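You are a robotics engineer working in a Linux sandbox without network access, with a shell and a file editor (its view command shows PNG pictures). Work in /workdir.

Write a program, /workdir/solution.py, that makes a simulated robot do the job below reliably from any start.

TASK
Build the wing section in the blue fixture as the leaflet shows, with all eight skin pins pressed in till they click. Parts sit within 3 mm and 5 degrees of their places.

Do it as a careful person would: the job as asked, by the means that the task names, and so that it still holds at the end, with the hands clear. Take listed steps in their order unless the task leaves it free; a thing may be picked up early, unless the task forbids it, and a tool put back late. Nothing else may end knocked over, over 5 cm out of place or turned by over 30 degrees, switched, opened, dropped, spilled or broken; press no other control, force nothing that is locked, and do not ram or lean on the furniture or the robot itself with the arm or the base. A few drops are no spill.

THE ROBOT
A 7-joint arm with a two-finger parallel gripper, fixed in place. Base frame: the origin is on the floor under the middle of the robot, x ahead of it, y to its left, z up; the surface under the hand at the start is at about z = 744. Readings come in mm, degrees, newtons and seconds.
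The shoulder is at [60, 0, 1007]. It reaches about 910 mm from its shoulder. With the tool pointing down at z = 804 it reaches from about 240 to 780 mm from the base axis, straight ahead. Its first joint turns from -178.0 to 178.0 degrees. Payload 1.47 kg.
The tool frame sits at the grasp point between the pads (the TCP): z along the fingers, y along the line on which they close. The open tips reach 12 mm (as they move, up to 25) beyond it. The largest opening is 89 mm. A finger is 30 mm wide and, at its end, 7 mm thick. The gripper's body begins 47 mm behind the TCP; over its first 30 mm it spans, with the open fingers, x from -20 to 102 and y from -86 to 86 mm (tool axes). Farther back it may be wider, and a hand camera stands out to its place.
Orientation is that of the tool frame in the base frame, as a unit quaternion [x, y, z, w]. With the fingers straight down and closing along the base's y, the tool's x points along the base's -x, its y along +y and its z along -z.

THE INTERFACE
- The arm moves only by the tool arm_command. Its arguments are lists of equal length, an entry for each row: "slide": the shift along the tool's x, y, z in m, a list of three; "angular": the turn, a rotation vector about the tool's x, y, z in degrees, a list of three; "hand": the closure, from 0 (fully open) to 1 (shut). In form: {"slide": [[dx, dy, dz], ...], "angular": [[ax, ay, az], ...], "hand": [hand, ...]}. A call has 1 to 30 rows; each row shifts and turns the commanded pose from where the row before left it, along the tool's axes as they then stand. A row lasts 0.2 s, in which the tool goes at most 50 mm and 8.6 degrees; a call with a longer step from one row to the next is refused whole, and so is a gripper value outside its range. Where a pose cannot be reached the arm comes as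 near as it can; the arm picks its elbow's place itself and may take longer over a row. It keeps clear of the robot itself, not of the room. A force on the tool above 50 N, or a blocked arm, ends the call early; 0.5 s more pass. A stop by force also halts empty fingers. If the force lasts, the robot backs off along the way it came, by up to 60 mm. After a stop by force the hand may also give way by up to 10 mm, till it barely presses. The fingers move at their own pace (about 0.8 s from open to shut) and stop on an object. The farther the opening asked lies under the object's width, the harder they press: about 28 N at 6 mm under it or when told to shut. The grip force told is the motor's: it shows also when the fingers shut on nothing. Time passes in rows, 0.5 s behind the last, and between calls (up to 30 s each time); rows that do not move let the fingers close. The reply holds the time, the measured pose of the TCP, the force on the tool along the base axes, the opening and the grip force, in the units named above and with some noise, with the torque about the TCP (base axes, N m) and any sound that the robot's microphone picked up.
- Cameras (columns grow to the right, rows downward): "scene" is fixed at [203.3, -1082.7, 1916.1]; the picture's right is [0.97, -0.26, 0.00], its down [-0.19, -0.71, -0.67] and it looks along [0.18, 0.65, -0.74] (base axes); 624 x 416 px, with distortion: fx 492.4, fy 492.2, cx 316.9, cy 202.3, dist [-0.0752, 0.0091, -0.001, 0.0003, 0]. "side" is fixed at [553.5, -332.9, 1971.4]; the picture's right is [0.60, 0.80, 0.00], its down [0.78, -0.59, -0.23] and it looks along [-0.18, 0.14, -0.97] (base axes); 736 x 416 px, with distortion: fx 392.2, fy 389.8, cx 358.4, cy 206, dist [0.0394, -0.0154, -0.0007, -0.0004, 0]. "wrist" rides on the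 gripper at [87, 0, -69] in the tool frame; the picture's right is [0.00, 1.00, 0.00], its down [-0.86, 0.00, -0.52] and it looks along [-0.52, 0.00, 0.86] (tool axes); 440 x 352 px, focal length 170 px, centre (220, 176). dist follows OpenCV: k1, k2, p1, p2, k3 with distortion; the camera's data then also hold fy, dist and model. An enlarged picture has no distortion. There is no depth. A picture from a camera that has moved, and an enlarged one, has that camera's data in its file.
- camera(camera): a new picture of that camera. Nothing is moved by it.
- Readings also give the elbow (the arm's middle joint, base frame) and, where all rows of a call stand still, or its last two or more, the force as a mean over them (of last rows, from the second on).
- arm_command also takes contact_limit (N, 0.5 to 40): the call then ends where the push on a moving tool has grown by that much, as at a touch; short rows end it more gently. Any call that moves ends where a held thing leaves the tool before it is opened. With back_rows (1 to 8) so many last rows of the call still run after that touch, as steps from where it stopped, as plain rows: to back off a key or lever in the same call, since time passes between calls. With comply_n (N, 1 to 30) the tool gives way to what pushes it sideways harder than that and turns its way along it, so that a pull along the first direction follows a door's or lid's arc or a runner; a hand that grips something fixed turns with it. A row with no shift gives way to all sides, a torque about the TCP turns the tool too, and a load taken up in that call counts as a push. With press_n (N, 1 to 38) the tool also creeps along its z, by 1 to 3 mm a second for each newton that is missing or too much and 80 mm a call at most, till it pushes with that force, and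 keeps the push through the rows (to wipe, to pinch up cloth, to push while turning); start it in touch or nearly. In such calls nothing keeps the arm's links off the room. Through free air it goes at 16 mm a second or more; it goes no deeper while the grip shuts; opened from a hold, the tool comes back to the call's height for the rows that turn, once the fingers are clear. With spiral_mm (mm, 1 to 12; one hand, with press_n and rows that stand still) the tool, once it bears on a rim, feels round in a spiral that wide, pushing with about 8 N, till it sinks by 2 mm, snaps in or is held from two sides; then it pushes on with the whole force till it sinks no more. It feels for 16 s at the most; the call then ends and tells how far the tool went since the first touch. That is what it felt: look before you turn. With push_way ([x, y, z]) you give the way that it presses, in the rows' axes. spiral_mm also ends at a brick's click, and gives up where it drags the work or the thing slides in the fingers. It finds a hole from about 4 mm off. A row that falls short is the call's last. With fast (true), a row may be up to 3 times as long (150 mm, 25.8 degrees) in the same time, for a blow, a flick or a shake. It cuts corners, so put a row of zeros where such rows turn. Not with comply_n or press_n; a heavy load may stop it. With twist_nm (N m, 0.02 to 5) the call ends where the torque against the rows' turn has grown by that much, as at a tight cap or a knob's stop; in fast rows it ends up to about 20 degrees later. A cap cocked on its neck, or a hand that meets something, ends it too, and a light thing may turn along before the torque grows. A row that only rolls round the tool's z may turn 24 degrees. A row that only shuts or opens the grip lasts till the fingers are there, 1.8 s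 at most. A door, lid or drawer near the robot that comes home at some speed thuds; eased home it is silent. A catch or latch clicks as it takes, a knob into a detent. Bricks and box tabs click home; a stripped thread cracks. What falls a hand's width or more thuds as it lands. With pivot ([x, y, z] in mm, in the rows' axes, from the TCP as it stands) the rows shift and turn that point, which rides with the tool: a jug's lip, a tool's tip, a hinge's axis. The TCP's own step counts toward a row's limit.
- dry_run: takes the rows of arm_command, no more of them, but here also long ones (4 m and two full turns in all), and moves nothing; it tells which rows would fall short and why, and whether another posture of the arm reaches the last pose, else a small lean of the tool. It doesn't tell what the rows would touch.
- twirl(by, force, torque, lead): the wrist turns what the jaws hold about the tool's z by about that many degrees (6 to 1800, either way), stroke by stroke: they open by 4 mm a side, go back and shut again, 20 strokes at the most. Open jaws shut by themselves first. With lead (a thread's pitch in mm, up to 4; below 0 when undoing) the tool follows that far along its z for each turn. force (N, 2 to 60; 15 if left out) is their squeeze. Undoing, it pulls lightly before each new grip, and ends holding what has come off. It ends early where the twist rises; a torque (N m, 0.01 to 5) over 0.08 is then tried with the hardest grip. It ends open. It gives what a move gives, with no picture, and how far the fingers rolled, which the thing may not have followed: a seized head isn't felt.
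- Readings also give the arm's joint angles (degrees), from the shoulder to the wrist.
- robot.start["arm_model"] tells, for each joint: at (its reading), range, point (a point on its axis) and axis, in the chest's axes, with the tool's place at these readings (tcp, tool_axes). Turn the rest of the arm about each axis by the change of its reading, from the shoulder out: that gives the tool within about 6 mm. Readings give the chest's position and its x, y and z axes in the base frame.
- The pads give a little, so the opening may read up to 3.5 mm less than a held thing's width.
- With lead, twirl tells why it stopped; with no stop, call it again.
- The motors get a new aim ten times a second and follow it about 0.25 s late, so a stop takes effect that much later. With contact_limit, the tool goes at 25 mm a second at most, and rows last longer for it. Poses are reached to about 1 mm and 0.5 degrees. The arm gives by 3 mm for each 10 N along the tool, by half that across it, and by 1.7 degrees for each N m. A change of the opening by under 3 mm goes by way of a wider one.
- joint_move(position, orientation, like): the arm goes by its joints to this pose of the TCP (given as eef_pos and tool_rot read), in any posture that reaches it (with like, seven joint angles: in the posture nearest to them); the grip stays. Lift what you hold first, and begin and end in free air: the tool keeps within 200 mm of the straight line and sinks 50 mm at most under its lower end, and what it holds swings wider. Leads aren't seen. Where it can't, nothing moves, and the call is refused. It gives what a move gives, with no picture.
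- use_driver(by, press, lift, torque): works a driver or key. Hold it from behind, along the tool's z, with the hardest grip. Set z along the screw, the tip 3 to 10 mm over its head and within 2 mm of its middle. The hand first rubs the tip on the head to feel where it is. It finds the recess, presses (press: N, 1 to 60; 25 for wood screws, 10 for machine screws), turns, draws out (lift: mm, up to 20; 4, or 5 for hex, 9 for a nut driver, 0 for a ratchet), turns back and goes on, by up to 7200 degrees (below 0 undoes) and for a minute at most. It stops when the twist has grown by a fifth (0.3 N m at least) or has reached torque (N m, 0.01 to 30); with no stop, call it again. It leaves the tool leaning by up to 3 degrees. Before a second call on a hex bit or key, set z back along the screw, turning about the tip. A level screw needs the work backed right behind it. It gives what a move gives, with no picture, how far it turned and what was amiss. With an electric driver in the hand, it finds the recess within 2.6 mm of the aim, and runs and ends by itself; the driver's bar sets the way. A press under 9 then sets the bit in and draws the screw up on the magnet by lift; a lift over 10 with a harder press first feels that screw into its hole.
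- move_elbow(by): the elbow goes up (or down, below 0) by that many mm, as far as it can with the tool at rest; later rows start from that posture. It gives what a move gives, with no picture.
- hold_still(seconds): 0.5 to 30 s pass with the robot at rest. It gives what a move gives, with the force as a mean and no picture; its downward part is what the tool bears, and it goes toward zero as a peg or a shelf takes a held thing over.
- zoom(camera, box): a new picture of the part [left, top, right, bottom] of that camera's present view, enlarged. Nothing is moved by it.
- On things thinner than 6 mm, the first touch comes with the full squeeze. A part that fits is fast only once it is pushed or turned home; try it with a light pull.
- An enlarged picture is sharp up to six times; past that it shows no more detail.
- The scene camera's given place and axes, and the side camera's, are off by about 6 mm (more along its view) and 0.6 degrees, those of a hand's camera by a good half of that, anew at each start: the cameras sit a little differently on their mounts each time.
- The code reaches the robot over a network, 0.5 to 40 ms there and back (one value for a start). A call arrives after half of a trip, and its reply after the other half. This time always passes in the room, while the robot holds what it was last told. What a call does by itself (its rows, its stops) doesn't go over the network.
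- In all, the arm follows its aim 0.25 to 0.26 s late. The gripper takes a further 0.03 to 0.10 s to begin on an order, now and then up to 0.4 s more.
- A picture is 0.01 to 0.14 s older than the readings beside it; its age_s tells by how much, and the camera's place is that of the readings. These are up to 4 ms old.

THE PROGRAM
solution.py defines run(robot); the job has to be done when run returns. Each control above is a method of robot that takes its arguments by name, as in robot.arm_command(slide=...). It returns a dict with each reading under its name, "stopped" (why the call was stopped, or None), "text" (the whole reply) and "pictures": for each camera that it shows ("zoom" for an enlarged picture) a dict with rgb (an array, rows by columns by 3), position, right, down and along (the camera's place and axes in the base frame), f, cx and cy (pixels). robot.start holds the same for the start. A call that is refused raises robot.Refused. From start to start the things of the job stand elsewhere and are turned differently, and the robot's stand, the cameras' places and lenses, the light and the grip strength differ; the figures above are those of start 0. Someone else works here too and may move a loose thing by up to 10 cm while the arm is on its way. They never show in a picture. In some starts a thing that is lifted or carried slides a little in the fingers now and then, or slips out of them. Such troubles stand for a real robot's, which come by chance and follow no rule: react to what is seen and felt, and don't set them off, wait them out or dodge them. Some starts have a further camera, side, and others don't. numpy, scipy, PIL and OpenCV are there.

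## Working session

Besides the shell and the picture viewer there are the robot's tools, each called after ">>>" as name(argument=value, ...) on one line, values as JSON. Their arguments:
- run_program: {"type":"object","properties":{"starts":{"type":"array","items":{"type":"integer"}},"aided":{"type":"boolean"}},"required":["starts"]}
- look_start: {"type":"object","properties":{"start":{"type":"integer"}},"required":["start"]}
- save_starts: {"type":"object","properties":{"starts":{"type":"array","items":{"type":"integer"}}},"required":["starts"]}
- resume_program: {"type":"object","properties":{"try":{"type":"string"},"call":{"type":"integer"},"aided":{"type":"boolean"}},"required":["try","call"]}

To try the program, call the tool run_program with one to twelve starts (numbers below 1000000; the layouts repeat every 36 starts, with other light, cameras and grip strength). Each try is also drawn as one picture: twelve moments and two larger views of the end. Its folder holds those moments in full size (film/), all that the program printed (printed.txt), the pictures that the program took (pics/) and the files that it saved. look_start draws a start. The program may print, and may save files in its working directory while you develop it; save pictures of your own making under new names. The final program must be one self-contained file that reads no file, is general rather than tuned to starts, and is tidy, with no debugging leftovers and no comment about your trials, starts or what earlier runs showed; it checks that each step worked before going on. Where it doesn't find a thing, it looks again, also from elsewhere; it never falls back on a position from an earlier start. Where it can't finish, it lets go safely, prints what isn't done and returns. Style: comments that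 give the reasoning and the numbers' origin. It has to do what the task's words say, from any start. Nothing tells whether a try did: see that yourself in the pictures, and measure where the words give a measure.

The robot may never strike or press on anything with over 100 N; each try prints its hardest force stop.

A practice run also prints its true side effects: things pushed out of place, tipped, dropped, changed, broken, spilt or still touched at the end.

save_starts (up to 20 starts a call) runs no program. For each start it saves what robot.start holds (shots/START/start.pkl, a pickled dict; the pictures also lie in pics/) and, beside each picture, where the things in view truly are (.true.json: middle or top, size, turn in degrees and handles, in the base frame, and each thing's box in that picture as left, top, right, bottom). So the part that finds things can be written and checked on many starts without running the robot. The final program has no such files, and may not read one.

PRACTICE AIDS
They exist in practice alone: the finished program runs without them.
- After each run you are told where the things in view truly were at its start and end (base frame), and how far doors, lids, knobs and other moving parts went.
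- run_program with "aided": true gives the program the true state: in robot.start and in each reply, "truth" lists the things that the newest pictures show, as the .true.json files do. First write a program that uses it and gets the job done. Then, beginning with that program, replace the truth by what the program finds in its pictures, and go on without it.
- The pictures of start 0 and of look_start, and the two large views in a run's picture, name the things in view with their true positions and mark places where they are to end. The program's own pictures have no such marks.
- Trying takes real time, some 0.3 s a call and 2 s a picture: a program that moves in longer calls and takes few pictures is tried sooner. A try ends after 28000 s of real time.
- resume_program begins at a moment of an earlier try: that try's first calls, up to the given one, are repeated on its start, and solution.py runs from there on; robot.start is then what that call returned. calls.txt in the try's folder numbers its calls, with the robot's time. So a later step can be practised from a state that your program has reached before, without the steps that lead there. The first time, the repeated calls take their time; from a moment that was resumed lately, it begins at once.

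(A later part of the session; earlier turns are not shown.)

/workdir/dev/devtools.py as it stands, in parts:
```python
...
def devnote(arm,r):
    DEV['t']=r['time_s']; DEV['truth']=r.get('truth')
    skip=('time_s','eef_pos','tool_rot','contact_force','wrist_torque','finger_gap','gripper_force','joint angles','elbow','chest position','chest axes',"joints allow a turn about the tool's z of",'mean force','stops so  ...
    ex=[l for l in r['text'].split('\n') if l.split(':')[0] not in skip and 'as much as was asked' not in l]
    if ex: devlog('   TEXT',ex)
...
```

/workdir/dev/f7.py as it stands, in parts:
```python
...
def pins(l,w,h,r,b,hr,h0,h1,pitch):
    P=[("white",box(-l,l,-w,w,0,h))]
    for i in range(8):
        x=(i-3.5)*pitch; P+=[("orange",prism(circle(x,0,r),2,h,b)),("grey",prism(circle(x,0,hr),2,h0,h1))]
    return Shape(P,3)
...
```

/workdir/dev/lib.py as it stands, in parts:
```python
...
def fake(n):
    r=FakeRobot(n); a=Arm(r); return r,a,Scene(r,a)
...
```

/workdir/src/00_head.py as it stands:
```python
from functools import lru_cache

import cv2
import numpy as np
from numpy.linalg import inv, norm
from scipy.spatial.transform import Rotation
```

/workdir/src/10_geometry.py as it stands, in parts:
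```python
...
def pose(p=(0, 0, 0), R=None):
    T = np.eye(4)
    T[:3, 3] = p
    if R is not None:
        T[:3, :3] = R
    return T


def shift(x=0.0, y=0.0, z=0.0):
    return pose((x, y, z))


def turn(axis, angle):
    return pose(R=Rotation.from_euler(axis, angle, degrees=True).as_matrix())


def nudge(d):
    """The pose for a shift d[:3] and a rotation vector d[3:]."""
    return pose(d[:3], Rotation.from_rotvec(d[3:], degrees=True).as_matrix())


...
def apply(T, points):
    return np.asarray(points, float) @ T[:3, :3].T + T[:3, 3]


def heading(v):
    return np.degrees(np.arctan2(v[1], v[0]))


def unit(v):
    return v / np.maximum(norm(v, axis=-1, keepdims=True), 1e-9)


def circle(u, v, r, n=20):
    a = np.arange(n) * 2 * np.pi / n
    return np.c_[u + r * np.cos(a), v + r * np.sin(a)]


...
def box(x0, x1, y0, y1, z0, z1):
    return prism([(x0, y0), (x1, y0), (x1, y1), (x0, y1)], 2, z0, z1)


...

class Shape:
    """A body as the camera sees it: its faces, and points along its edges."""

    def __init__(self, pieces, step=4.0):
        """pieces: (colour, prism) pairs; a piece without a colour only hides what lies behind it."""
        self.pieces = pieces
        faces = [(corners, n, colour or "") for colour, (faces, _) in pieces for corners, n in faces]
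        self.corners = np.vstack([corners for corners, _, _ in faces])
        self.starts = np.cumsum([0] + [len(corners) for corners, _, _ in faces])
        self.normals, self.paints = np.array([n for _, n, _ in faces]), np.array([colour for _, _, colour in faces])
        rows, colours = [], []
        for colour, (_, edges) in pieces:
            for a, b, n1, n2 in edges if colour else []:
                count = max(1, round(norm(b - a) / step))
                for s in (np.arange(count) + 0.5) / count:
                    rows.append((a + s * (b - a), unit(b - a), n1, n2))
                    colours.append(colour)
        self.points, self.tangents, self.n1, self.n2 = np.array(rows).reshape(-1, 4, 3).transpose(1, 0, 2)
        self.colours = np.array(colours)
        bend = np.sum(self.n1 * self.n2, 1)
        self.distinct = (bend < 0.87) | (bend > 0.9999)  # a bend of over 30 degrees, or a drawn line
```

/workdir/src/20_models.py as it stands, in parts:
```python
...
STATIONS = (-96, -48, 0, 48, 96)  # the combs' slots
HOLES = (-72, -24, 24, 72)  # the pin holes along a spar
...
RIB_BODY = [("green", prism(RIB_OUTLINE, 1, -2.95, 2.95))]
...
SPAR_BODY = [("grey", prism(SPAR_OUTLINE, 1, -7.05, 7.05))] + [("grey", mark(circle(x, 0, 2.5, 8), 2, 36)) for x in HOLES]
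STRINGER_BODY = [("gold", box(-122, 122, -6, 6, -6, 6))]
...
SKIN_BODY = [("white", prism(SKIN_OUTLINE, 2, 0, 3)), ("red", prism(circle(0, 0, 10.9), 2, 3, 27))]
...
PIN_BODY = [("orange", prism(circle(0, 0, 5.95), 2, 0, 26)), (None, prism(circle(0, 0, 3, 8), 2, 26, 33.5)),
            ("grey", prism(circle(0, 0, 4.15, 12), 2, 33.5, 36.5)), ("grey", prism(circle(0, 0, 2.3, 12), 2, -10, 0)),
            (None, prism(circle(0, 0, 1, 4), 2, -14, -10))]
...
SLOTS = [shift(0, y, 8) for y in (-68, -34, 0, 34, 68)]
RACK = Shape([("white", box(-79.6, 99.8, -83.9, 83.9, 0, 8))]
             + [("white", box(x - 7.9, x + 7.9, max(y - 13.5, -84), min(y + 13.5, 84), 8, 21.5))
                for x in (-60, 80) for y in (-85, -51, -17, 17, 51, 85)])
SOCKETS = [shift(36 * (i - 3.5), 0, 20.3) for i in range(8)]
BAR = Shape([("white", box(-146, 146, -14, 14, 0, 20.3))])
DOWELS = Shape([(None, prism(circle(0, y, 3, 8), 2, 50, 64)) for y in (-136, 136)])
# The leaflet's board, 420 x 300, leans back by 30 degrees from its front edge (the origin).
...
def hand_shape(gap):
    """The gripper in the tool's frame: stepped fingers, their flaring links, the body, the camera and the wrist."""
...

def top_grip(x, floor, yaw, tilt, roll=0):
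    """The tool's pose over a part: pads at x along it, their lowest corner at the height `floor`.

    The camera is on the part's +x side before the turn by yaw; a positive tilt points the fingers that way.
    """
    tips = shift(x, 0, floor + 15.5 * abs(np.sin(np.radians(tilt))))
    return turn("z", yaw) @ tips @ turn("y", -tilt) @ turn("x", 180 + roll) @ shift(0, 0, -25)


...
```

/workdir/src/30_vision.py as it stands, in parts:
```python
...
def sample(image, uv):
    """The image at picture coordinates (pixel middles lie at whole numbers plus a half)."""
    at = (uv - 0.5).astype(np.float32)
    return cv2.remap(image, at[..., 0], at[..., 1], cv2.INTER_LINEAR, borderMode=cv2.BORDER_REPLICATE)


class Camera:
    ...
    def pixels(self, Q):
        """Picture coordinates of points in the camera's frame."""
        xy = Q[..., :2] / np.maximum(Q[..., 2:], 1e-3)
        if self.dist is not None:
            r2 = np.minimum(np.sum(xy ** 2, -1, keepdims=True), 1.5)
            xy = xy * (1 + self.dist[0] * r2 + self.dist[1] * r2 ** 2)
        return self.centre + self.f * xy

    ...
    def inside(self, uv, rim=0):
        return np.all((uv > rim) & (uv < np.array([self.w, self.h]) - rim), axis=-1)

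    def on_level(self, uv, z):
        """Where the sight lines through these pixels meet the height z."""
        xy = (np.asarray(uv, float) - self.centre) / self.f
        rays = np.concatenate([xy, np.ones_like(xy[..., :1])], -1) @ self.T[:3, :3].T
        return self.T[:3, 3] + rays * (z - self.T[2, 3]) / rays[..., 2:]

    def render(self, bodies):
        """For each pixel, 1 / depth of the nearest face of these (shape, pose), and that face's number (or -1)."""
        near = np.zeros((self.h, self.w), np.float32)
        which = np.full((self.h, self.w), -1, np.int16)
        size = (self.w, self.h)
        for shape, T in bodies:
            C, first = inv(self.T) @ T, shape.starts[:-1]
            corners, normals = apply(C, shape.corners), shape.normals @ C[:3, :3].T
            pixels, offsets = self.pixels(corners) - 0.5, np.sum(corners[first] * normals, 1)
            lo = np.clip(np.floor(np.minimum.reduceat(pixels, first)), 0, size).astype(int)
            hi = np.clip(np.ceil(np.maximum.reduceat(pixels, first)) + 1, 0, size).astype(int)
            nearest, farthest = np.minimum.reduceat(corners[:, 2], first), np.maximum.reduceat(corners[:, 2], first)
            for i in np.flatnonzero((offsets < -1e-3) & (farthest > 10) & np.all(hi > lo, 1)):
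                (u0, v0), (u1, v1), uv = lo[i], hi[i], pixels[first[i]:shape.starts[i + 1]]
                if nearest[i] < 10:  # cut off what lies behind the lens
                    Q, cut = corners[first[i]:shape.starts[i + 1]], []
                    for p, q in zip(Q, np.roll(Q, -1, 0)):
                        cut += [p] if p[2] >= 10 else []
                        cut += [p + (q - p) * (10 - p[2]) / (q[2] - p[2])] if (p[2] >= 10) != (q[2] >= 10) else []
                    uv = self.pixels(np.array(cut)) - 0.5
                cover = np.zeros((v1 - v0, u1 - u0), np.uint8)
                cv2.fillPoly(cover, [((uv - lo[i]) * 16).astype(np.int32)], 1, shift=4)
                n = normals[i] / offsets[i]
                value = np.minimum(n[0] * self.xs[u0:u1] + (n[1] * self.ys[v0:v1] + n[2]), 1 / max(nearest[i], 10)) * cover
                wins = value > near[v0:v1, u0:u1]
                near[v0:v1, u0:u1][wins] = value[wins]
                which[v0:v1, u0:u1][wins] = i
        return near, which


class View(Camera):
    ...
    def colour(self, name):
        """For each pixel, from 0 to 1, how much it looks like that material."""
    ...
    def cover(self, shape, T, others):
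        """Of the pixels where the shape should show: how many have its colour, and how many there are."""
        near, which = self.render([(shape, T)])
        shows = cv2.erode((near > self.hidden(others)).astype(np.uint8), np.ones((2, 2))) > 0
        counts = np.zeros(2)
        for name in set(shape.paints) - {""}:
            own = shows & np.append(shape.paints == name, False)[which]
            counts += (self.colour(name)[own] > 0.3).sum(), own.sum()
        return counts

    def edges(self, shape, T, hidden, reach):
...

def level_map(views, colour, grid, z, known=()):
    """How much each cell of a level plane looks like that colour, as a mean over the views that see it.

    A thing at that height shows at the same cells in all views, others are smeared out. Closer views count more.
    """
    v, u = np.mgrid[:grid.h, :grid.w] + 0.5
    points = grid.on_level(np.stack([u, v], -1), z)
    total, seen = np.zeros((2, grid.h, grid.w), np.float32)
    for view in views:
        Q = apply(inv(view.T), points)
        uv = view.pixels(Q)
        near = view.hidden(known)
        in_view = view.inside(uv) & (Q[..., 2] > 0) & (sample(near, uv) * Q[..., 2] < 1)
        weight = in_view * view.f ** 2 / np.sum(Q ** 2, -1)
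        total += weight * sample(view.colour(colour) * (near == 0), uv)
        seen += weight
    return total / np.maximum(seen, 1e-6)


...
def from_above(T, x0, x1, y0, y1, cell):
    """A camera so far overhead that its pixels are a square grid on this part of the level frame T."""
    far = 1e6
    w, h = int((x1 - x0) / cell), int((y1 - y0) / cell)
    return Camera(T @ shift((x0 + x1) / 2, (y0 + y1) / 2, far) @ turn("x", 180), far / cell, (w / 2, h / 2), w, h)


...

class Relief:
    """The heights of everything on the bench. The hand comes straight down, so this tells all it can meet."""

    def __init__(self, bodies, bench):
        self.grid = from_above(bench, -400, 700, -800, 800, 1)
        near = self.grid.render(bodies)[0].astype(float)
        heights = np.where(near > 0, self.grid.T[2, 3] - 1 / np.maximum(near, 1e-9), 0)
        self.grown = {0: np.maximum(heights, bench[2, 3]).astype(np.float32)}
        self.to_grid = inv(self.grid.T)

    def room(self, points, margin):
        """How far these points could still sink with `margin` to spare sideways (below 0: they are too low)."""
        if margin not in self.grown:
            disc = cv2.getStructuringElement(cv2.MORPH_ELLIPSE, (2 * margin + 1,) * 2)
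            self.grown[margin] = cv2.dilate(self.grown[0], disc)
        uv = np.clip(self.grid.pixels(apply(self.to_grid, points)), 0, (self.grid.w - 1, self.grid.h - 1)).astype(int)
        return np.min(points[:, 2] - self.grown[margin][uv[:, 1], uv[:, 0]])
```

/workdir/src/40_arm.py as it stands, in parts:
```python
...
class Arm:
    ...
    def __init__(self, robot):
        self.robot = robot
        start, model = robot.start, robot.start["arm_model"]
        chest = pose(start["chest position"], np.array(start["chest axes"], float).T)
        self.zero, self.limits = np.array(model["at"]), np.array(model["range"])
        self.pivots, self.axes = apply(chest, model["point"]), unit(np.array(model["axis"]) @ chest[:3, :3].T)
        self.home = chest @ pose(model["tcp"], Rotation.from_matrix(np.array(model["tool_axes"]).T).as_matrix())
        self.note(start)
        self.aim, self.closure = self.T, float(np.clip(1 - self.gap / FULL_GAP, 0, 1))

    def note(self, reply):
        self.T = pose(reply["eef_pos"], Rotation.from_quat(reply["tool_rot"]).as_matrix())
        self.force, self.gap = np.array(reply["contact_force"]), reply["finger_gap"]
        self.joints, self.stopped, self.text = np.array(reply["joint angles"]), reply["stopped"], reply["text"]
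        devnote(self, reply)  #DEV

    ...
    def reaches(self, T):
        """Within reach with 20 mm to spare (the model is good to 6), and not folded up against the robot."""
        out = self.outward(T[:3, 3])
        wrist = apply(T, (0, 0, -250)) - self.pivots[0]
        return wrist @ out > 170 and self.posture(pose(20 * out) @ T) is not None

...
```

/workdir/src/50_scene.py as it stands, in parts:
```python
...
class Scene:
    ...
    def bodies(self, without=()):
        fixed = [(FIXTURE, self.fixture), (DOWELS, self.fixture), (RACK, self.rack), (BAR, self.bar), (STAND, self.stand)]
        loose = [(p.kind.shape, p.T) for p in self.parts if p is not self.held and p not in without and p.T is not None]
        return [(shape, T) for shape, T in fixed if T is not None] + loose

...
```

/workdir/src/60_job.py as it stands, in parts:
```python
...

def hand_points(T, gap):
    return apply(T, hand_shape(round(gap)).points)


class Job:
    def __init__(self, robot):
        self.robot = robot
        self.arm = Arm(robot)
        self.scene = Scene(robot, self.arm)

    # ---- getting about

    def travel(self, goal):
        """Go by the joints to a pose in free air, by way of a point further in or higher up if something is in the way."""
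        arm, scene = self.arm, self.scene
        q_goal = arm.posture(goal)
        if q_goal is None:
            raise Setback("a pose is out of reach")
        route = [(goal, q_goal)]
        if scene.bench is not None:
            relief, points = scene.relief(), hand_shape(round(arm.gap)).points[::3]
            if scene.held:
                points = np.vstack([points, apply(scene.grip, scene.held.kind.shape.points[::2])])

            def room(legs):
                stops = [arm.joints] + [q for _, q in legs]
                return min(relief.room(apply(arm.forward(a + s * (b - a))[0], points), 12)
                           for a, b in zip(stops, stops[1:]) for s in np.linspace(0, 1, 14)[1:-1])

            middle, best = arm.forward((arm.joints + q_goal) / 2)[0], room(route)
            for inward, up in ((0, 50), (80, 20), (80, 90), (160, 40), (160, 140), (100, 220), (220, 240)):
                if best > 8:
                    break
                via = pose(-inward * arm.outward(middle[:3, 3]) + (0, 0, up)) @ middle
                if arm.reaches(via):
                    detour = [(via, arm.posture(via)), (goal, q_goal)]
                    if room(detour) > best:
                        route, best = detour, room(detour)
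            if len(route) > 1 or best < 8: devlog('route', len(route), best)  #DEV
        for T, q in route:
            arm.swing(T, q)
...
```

View /workdir/pics/s1.png

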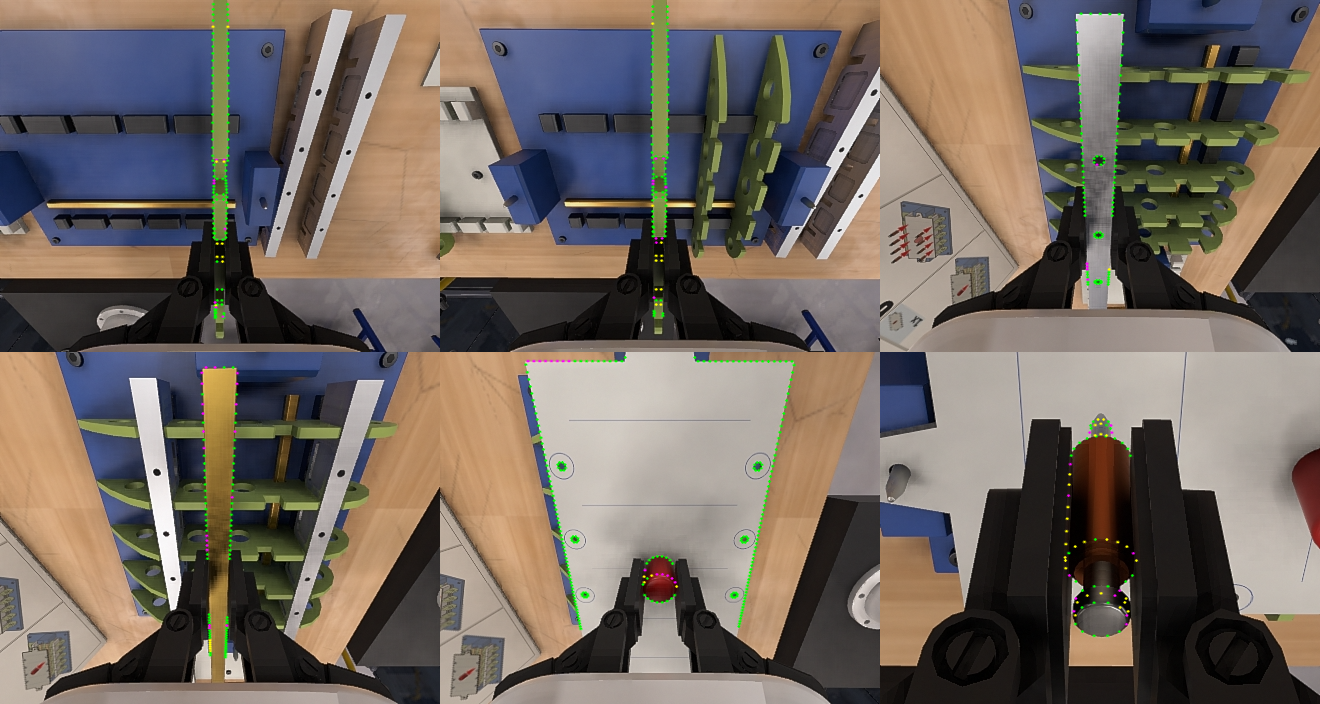

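```bash
cd /workdir; mkdir -p old; cp -r src old/src_v1; python3 - <<'E'
p='src/00_head.py'
open(p,'w').write('''"""Builds the leaflet's wing section in the blue fixture: five ribs, two spars, two stringers, the skin, eight pins.

Everything is located by fitting edge models of the kit to pictures of the hand camera. The camera is calibrated
on the fixture first, so that its errors cancel between the place where a part is taken and its seat. Each part
is measured where it lies and again in the fingers, is lowered by touch, and is inspected before the next one.
A part that was moved or has slipped is searched for and taken as it lies.
"""
from copy import copy
from functools import lru_cache

import cv2
import numpy as np
from numpy.linalg import inv, norm
from scipy import ndimage
from scipy.spatial.transform import Rotation
''')

p='src/10_geometry.py'; s=open(p).read()
s=s.replace('''    return pose(R=Rotation.from_euler(axis, angle, degrees=True).as_matrix())
''','''    T, c, s = np.eye(4), np.cos(np.radians(angle)), np.sin(np.radians(angle))
    i, j = {"x": (1, 2), "y": (2, 0), "z": (0, 1)}[axis]
    T[i, i], T[i, j], T[j, i], T[j, j] = c, -s, s, c
    return T
''')
s=s.replace('''    """The pose for a shift d[:3] and a rotation vector d[3:]."""
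    return pose(d[:3], Rotation.from_rotvec(d[3:], degrees=True).as_matrix())
''','''    """The pose for a shift d[:3] and a rotation vector d[3:]; also for many at once."""
    T = np.zeros(d.shape[:-1] + (4, 4))
    T[..., :3, :3] = Rotation.from_rotvec(d[..., 3:].reshape(-1, 3), degrees=True).as_matrix().reshape(d.shape[:-1] + (3, 3))
    T[..., :3, 3], T[..., 3, 3] = d[..., :3], 1
    return T
''')
s=s.replace('''def unit(v):''','''def slant(v):
    """The angle between a unit vector and the vertical."""
    return np.degrees(np.arccos(np.clip(v[..., 2], -1, 1)))


def level(T):
    """The level frame at a pose's origin, with the same heading."""
    return pose(T[:3, 3]) @ turn("z", heading(T[:, 0]))


def unit(v):''')
s=s.replace('''def circle(u''','''def frame_along(p, z):
    """Some frame at p with this z axis."""
    x = unit(np.cross(np.eye(3)[np.argmin(abs(z))], z))
    return pose(p, np.c_[x, np.cross(z, x), z])


def circle(u''')
s=s.replace('''class Shape:
''','''PAINTS = (None, "blue", "green", "gold", "orange", "red", "white", "grey", "black")


class Shape:
''')
s=s.replace('''        self.pieces = pieces
        faces = [(corners, n, colour or "") for''','''        faces = [(corners, n, PAINTS.index(colour)) for''')
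s+='''
    def placed(self, T):
        moved = copy(self)
        moved.corners, moved.points = apply(T, self.corners), apply(T, self.points)
        moved.normals, moved.tangents, moved.n1, moved.n2 = (v @ T[:3, :3].T for v in (self.normals, self.tangents, self.n1, self.n2))
        return moved
'''
open(p,'w').write(s)

p='src/30_vision.py'; s=open(p).read()
s=s.replace('''and that face's number (or -1)."""''','''and that face's paint (or -1)."""''')
s=s.replace("which = np.full((self.h, self.w), -1, np.int16)","paint = np.full((self.h, self.w), -1, np.int8)")
s=s.replace("which[v0:v1, u0:u1][wins] = i\n        return near, which","paint[v0:v1, u0:u1][wins] = shape.paints[i]\n        return near, paint")
s=s.replace('''        near, which = self.render([(shape, T)])
''','''        near, paint = self.render([(shape, T)])
''')
s=s.replace('''        for name in set(shape.paints) - {""}:
            own = shows & np.append(shape.paints == name, False)[which]
            counts += (self.colour(name)[own] > 0.3).sum(), own.sum()
        return counts
''','''        for number in set(shape.paints) - {0}:
            own = shows & (paint == number)
            counts += (self.colour(PAINTS[number])[own] > 0.3).sum(), own.sum()
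        return counts

    def evidence(self, colour, others):
        """Like colour(), but a neutral 0.5 where one of these bodies would look the same."""
        alike = [0] + [PAINTS.index(name) for name in (("white", "grey") if colour in ("white", "grey") else (colour,))]
        explained = cv2.dilate(np.isin(self.render(others)[1], alike).astype(np.uint8), np.ones((5, 5))) > 0
        return np.where(explained, np.minimum(self.colour(colour), 0.5), self.colour(colour)).astype(np.float32)
''')
s=s.replace('''def level_map(views''','''def scan(shape, colour, guesses, spread, views, others, keep=1):
    """A random search round some guesses, for where a fit would start too far off. Gives the best poses.

    It looks for outlines with the part's colour on the inside and another outside, in ever smaller steps.
    spread: how far a guess may be off, as a shift and a turn about its own axes.
    """
    k = np.flatnonzero(shape.colours == colour)
    k = np.random.default_rng(0).permutation(k)[:160]
    points, n1, n2 = shape.points[k], shape.n1[k], shape.n2[k]
    maps = [(v, v.evidence(colour, others), v.hidden(others)) for v in views]

    def contrast(poses, width):
        total = 0
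        for view, evidence, hidden in maps:
            C = inv(view.T) @ poses
            R = C[:, :3, :3].transpose(0, 2, 1)
            Q, N1, N2 = points @ R + C[:, None, :3, 3], n1 @ R, n2 @ R
            inner, outer = view.pixels(Q - 1.5 * (N1 + N2)), view.pixels(Q + width * (N1 + N2))
            shows = view.inside(inner) & (Q[..., 2] > 15) & (sample(hidden, inner) * (Q[..., 2] - 2) < 1)
            outline = (np.sum(Q * N1, -1) < 0) != (np.sum(Q * N2, -1) < 0)
            a, b = sample(evidence, inner), sample(evidence, outer)
            total = total + np.sum(shows * outline * (a - 0.5 + 0.5 * a * (1 - 2 * b)), 1)
        return total

    rng, best = np.random.default_rng(0), np.array(guesses)
    for scale in (1, 0.7, 0.5, 0.35, 0.25, 0.17, 0.12, 0.08, 0.05, 0.03):
        d = rng.uniform(-1, 1, (len(best), max(40, 400 // len(best)), 6)) * spread * scale
        d *= rng.random(d.shape) < 0.6  # steps in only some of the freedoms succeed more often
        d[:, 0] = 0
        poses = best[:, None] @ nudge(d)
        scores = contrast(poses.reshape(-1, 4, 4), 1.5 + 3 * scale).reshape(len(best), -1)
        order = np.argsort(-scores.max(1))[:max(keep, int(0.8 * len(best)))]
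        best = poses[order, scores[order].argmax(1)]
    return best[:keep]


def unexplained(views, colour, others, grid, heights):
    """The blobs of points in space that have this colour from all sides and belong to none of the other bodies."""
    v, u = np.mgrid[:grid.h, :grid.w] + 0.5
    points = np.array([grid.on_level(np.stack([u, v], -1), z) for z in heights], np.float32).reshape(-1, grid.w, 3)
    yes, no = np.zeros((2,) + points.shape[:2], np.int8)
    for view in views:
        Q = apply(inv(view.T), points)
        uv = view.pixels(Q)
        shows = view.inside(uv) & (Q[..., 2] > 15) & (sample(view.hidden(others), uv) * Q[..., 2] < 1)
        evidence = sample(cv2.dilate(view.evidence(colour, others), np.ones((2, 2))), uv)
        yes += shows & (evidence > 0.6)
        no += shows & (evidence < 0.3)
    solid = (yes >= 2) & (yes >= 4 * no)
    shape = len(heights), grid.h, grid.w
    labels = ndimage.label(ndimage.maximum_filter(solid.reshape(shape), 3))[0].reshape(solid.shape)[solid]
    weight = np.bincount(labels, (yes[solid] - no[solid] - 1.0) ** 2)
    return [points[solid][labels == i].astype(float) for i in np.argsort(-weight)[:3] if weight[i] > 12]


def level_map(views''')
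i=s.index('class Relief:')
s=s[:i]+'''class Relief:
    """The heights of some bodies along the z axis of a frame: all that a hand can meet that comes down that way."""

    def __init__(self, bodies, frame, reach):
        self.grid = from_above(np.eye(4), -reach, reach, -reach, reach, 1)
        self.to_frame, far = inv(frame), self.grid.T[2, 3]
        near = self.grid.render([(shape, self.to_frame @ T) for shape, T in bodies])[0].astype(float)
        self.grown = {0: (far - 1 / np.maximum(near, 0.5 / far)).astype(np.float32)}

    def room(self, points, margin):
        """How far these points could still sink with `margin` to spare sideways (below 0: they are too low)."""
        if margin not in self.grown:
            disc = cv2.getStructuringElement(cv2.MORPH_ELLIPSE, (2 * margin + 1,) * 2)
            self.grown[margin] = cv2.dilate(self.grown[0], disc)
        points = apply(self.to_frame, points)
        uv = np.clip(self.grid.centre + points[:, :2] * (1, -1), 0, self.grid.w - 1).astype(int)
        return np.min(points[:, 2] - self.grown[margin][uv[:, 1], uv[:, 0]])
'''
open(p,'w').write(s)

p='src/20_models.py'; s=open(p).read()
s=s.replace('''RACK = Shape([("white", box(-79.6, 99.8, -83.9, 83.9, 0, 8))]
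             + [("white", box(x - 7.9, x + 7.9, max(y - 13.5, -84), min(y + 13.5, 84), 8, 21.5))
                for x in (-60, 80) for y in (-85, -51, -17, 17, 51, 85)])
''','''RACK_BODY = [("white", box(-79.6, 99.8, -83.9, 83.9, 0, 8))]
RACK_BODY += [("white", box(x - 7.9, x + 7.9, max(y - 13.5, -84), min(y + 13.5, 84), 8, 21.5))
              for x in (-60, 80) for y in (-85, -51, -17, 17, 51, 85)]
''')
s=s.replace('''BAR = Shape([("white", box(-146, 146, -14, 14, 0, 20.3))])
''','''BAR_BODY = [("white", box(-146, 146, -14, 14, 0, 20.3))]
RACK, BAR = Shape(RACK_BODY), Shape(BAR_BODY)
BENCH = Shape([(None, box(-1500, 1500, -1500, 1500, -10, 0))])
''')
i=s.index('def top_grip')
s=s[:i]+'''def hand_points(T, gap):
    return apply(T, hand_shape(round(gap)).points)


FINGERS_DOWN = turn("x", 180) @ shift(z=-25)  # the tool's pose with its shut tips at the origin


class Grip:
    """A way to hold a part: the tool's pose T in the part's frame, and the width between the pads.

    A hand that comes down rolled against the part, which reaches `depth` between the fingers,
    squares it up as it shuts: the pads' friction cone is only about 20 degrees wide.
    """

    def __init__(self, T, width, cost, roll=0, depth=0):
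        self.T, self.width, self.cost, self.roll = T, width, cost + abs(roll) / 6, roll
        self.start = T @ shift(z=25 - depth / 2) @ turn("x", roll) @ shift(z=depth / 2 - 25)
        self.span = width / np.cos(np.radians(roll)) + depth * abs(np.sin(np.radians(roll)))


def top_grips(x, floor, yaw, width, cost, rolls=(0,), top=0):
    """Grips from above, upright and tilted: the pads are at x along the part and reach down to the height `floor`.

    The camera is on the part's +x side before the turn by yaw.
    """
    return [Grip(shift(x, 0, floor + 15.5 * abs(np.sin(np.radians(tilt)))) @ turn("z", yaw) @ turn("y", tilt) @ FINGERS_DOWN,
                 width, cost, roll, top - floor) for tilt in (0, 10, -10, 20, -20, 30, -30) for roll in rolls]


def corner_grips(T, width, cost):
    """Grips for a part that has fallen over with T's x axis down: the pads' corners reach down to T's origin.

    The fingers lean by 35 or 45 degrees from the part's own vertical, so they can both take it and stand it up.
    """
    return [Grip(T @ turn("y", -tilt) @ shift(-15.5) @ turn("z", 180) @ FINGERS_DOWN, width, cost) for tilt in (35, 45)]


class Kind:
    """What the program knows about one sort of part."""

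    def __init__(self, name, body, colour, grips, seats, turns, lead, top, early=0.0, rolls=(0,), axis=0, step=3.0):
        self.name, self.shape, self.colour, self.grips = name, Shape(body, step), colour, grips
        self.seats = seats  # in the fixture's frame
        self.turns = [turn("z", a) for a in turns]  # turns about the vertical that leave it the same
        self.rolls, self.axis = rolls, axis  # the same about its long axis (0: x, 2: z)
        self.lead = lead  # from first meeting its guides to its seat
        self.top = top  # where it can be pressed on
        self.early = early  # it stands by itself this far above its seat and can be pushed home from there
        self.middle = self.shape.points[self.shape.colours == colour].mean(0)


LENGTHWISE = turn("z", 90)
# Held 25 mm behind its middle, a rib shows its tail to the camera. The tooth between the stringer notches
# is the one hold on a rib that lies flat which lets the hand stand it up.
RIB_GRIPS = [grip for x, floor, cost in ((25, 24, 0), (5, 24, 1), (45, 24, 1), (-15, 24, 1.5), (-40, 24, 2), (70, 14, 4), (-78, 14, 5), (100, 8, 7))
             for yaw in (0, 180) for grip in top_grips(x, floor, yaw, 6, cost + yaw / 180, (0, 15, -15, 30, -30), min(50, 130 - x))]
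RIB_GRIPS += [grip for s in (1, -1) for grip in corner_grips(shift(0, 2 * s, 44) @ turn("z", 90 * s), 27.2, 6)]
# At 24 mm from the middle the fingers go down between two ribs and the camera sees the part's end.
# From about 70 mm off the middle a spar's weight begins to turn it between the pads.
SPAR_GRIPS = [grip for x in range(-78, 79, 6) for floor in (10, 19) for s in (1, -1)
              for grip in top_grips(x, floor, 90 - 90 * s, 14, (x / 40) ** 2 + (s * x < 20) + (floor - 10) / 10, (0, 12, -12, 22, -22), 36)]
STRINGER_GRIPS = [grip for x in (-78, -66, -48, -24, 0, 24, 48, 66, 78) for s in (1, -1)
                  for grip in top_grips(x, -3.5, 90 - 90 * s, 12, (x / 50) ** 2 + 2 * (s * x < 20))]
SKIN_GRIPS = [grip for yaw in range(0, 360, 30) for grip in top_grips(0, 7, yaw, 22, 0.5 * (yaw % 180 > 0))]
PIN_GRIPS = [grip for yaw in range(0, 360, 45) for grip in top_grips(0, 5, yaw, 12, 0)] + corner_grips(shift(5, 0, 17), 12, 2)

RIB = Kind("rib", RIB_BODY, "green", RIB_GRIPS, [shift(0, y, 0) for y in STATIONS], (0,), lead=12, top=50)
SPAR = Kind("spar", SPAR_BODY, "grey", SPAR_GRIPS, [shift(x, 0, 14) @ LENGTHWISE for x in (60, -60)], (0, 180),
            lead=36, top=36, early=20)
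STRINGER = Kind("stringer", STRINGER_BODY, "gold", STRINGER_GRIPS, [shift(x, 0, 44) @ LENGTHWISE for x in (20, -20)], (0, 180),
                lead=12, top=6, rolls=(0, 90, 180, 270))
SKIN = Kind("skin", SKIN_BODY, "white", SKIN_GRIPS, [shift(0, 0, 50) @ LENGTHWISE], (0, 180), lead=14, top=3, step=4)
PIN = Kind("pin", PIN_BODY, "orange", PIN_GRIPS, [shift(x, y, 53) for y in HOLES[::-1] for x in (60, -60)], range(0, 360, 45),
           lead=14, top=36.5, early=4, rolls=range(0, 360, 2), axis=2, step=1.5)
STEPS = (RIB, SPAR, STRINGER, SKIN, PIN)  # the leaflet's order
'''
open(p,'w').write(s)

p='src/40_arm.py'; s=open(p).read()
s=s.replace('''        self.note(start)
''','''        self.snapped = False  # set when the microphone picks up a pin's snap
        self.note(start)
''')
s=s.replace('''        devnote(self''','''        self.snapped |= any(line.startswith("heard") and ("snap" in line or "click" in line) for line in self.text.split("\\n"))
        devnote(self''')
s=s.replace('''with 20 mm to spare (the model is good to 6)''','''with 12 mm to spare (the model is good to 6)''').replace("pose(20 * out)","pose(12 * out)")
open(p,'w').write(s)
E
python3 - <<'E'
exec(open('/workdir/dev/lib.py').read())
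r,a,sc=fake(0); print(a.pivots, a.home[:3,3], [len(k.grips) for k in STEPS])
import time
for T in (pose((500,0,800))@turn('x',180), pose((900,0,800))@turn('x',180)):
    t=time.time(); print(a.reaches(T), time.time()-t)
print(sorted(set(tuple(np.round(fake(n)[1].pivots[1]).tolist()) for n in range(20))))
E
```

```text
[[  60.    -0.1 1007. ]
 [  60.    -0.1 1007. ]
 [ -14.3 -131.7 1258. ]
 [  27.8 -110.8 1281.4]
 [ 322.8   66.8 1350.3]
 [ 322.8   66.8 1350.3]
 [ 385.6  109.8 1253.4]] [ 385.7  109.8 1103.6] [564, 3780, 126, 84, 58]
True 0.007962226867675781
False 0.03211355209350586
[(60.0, -0.0, 1007.0)]
```

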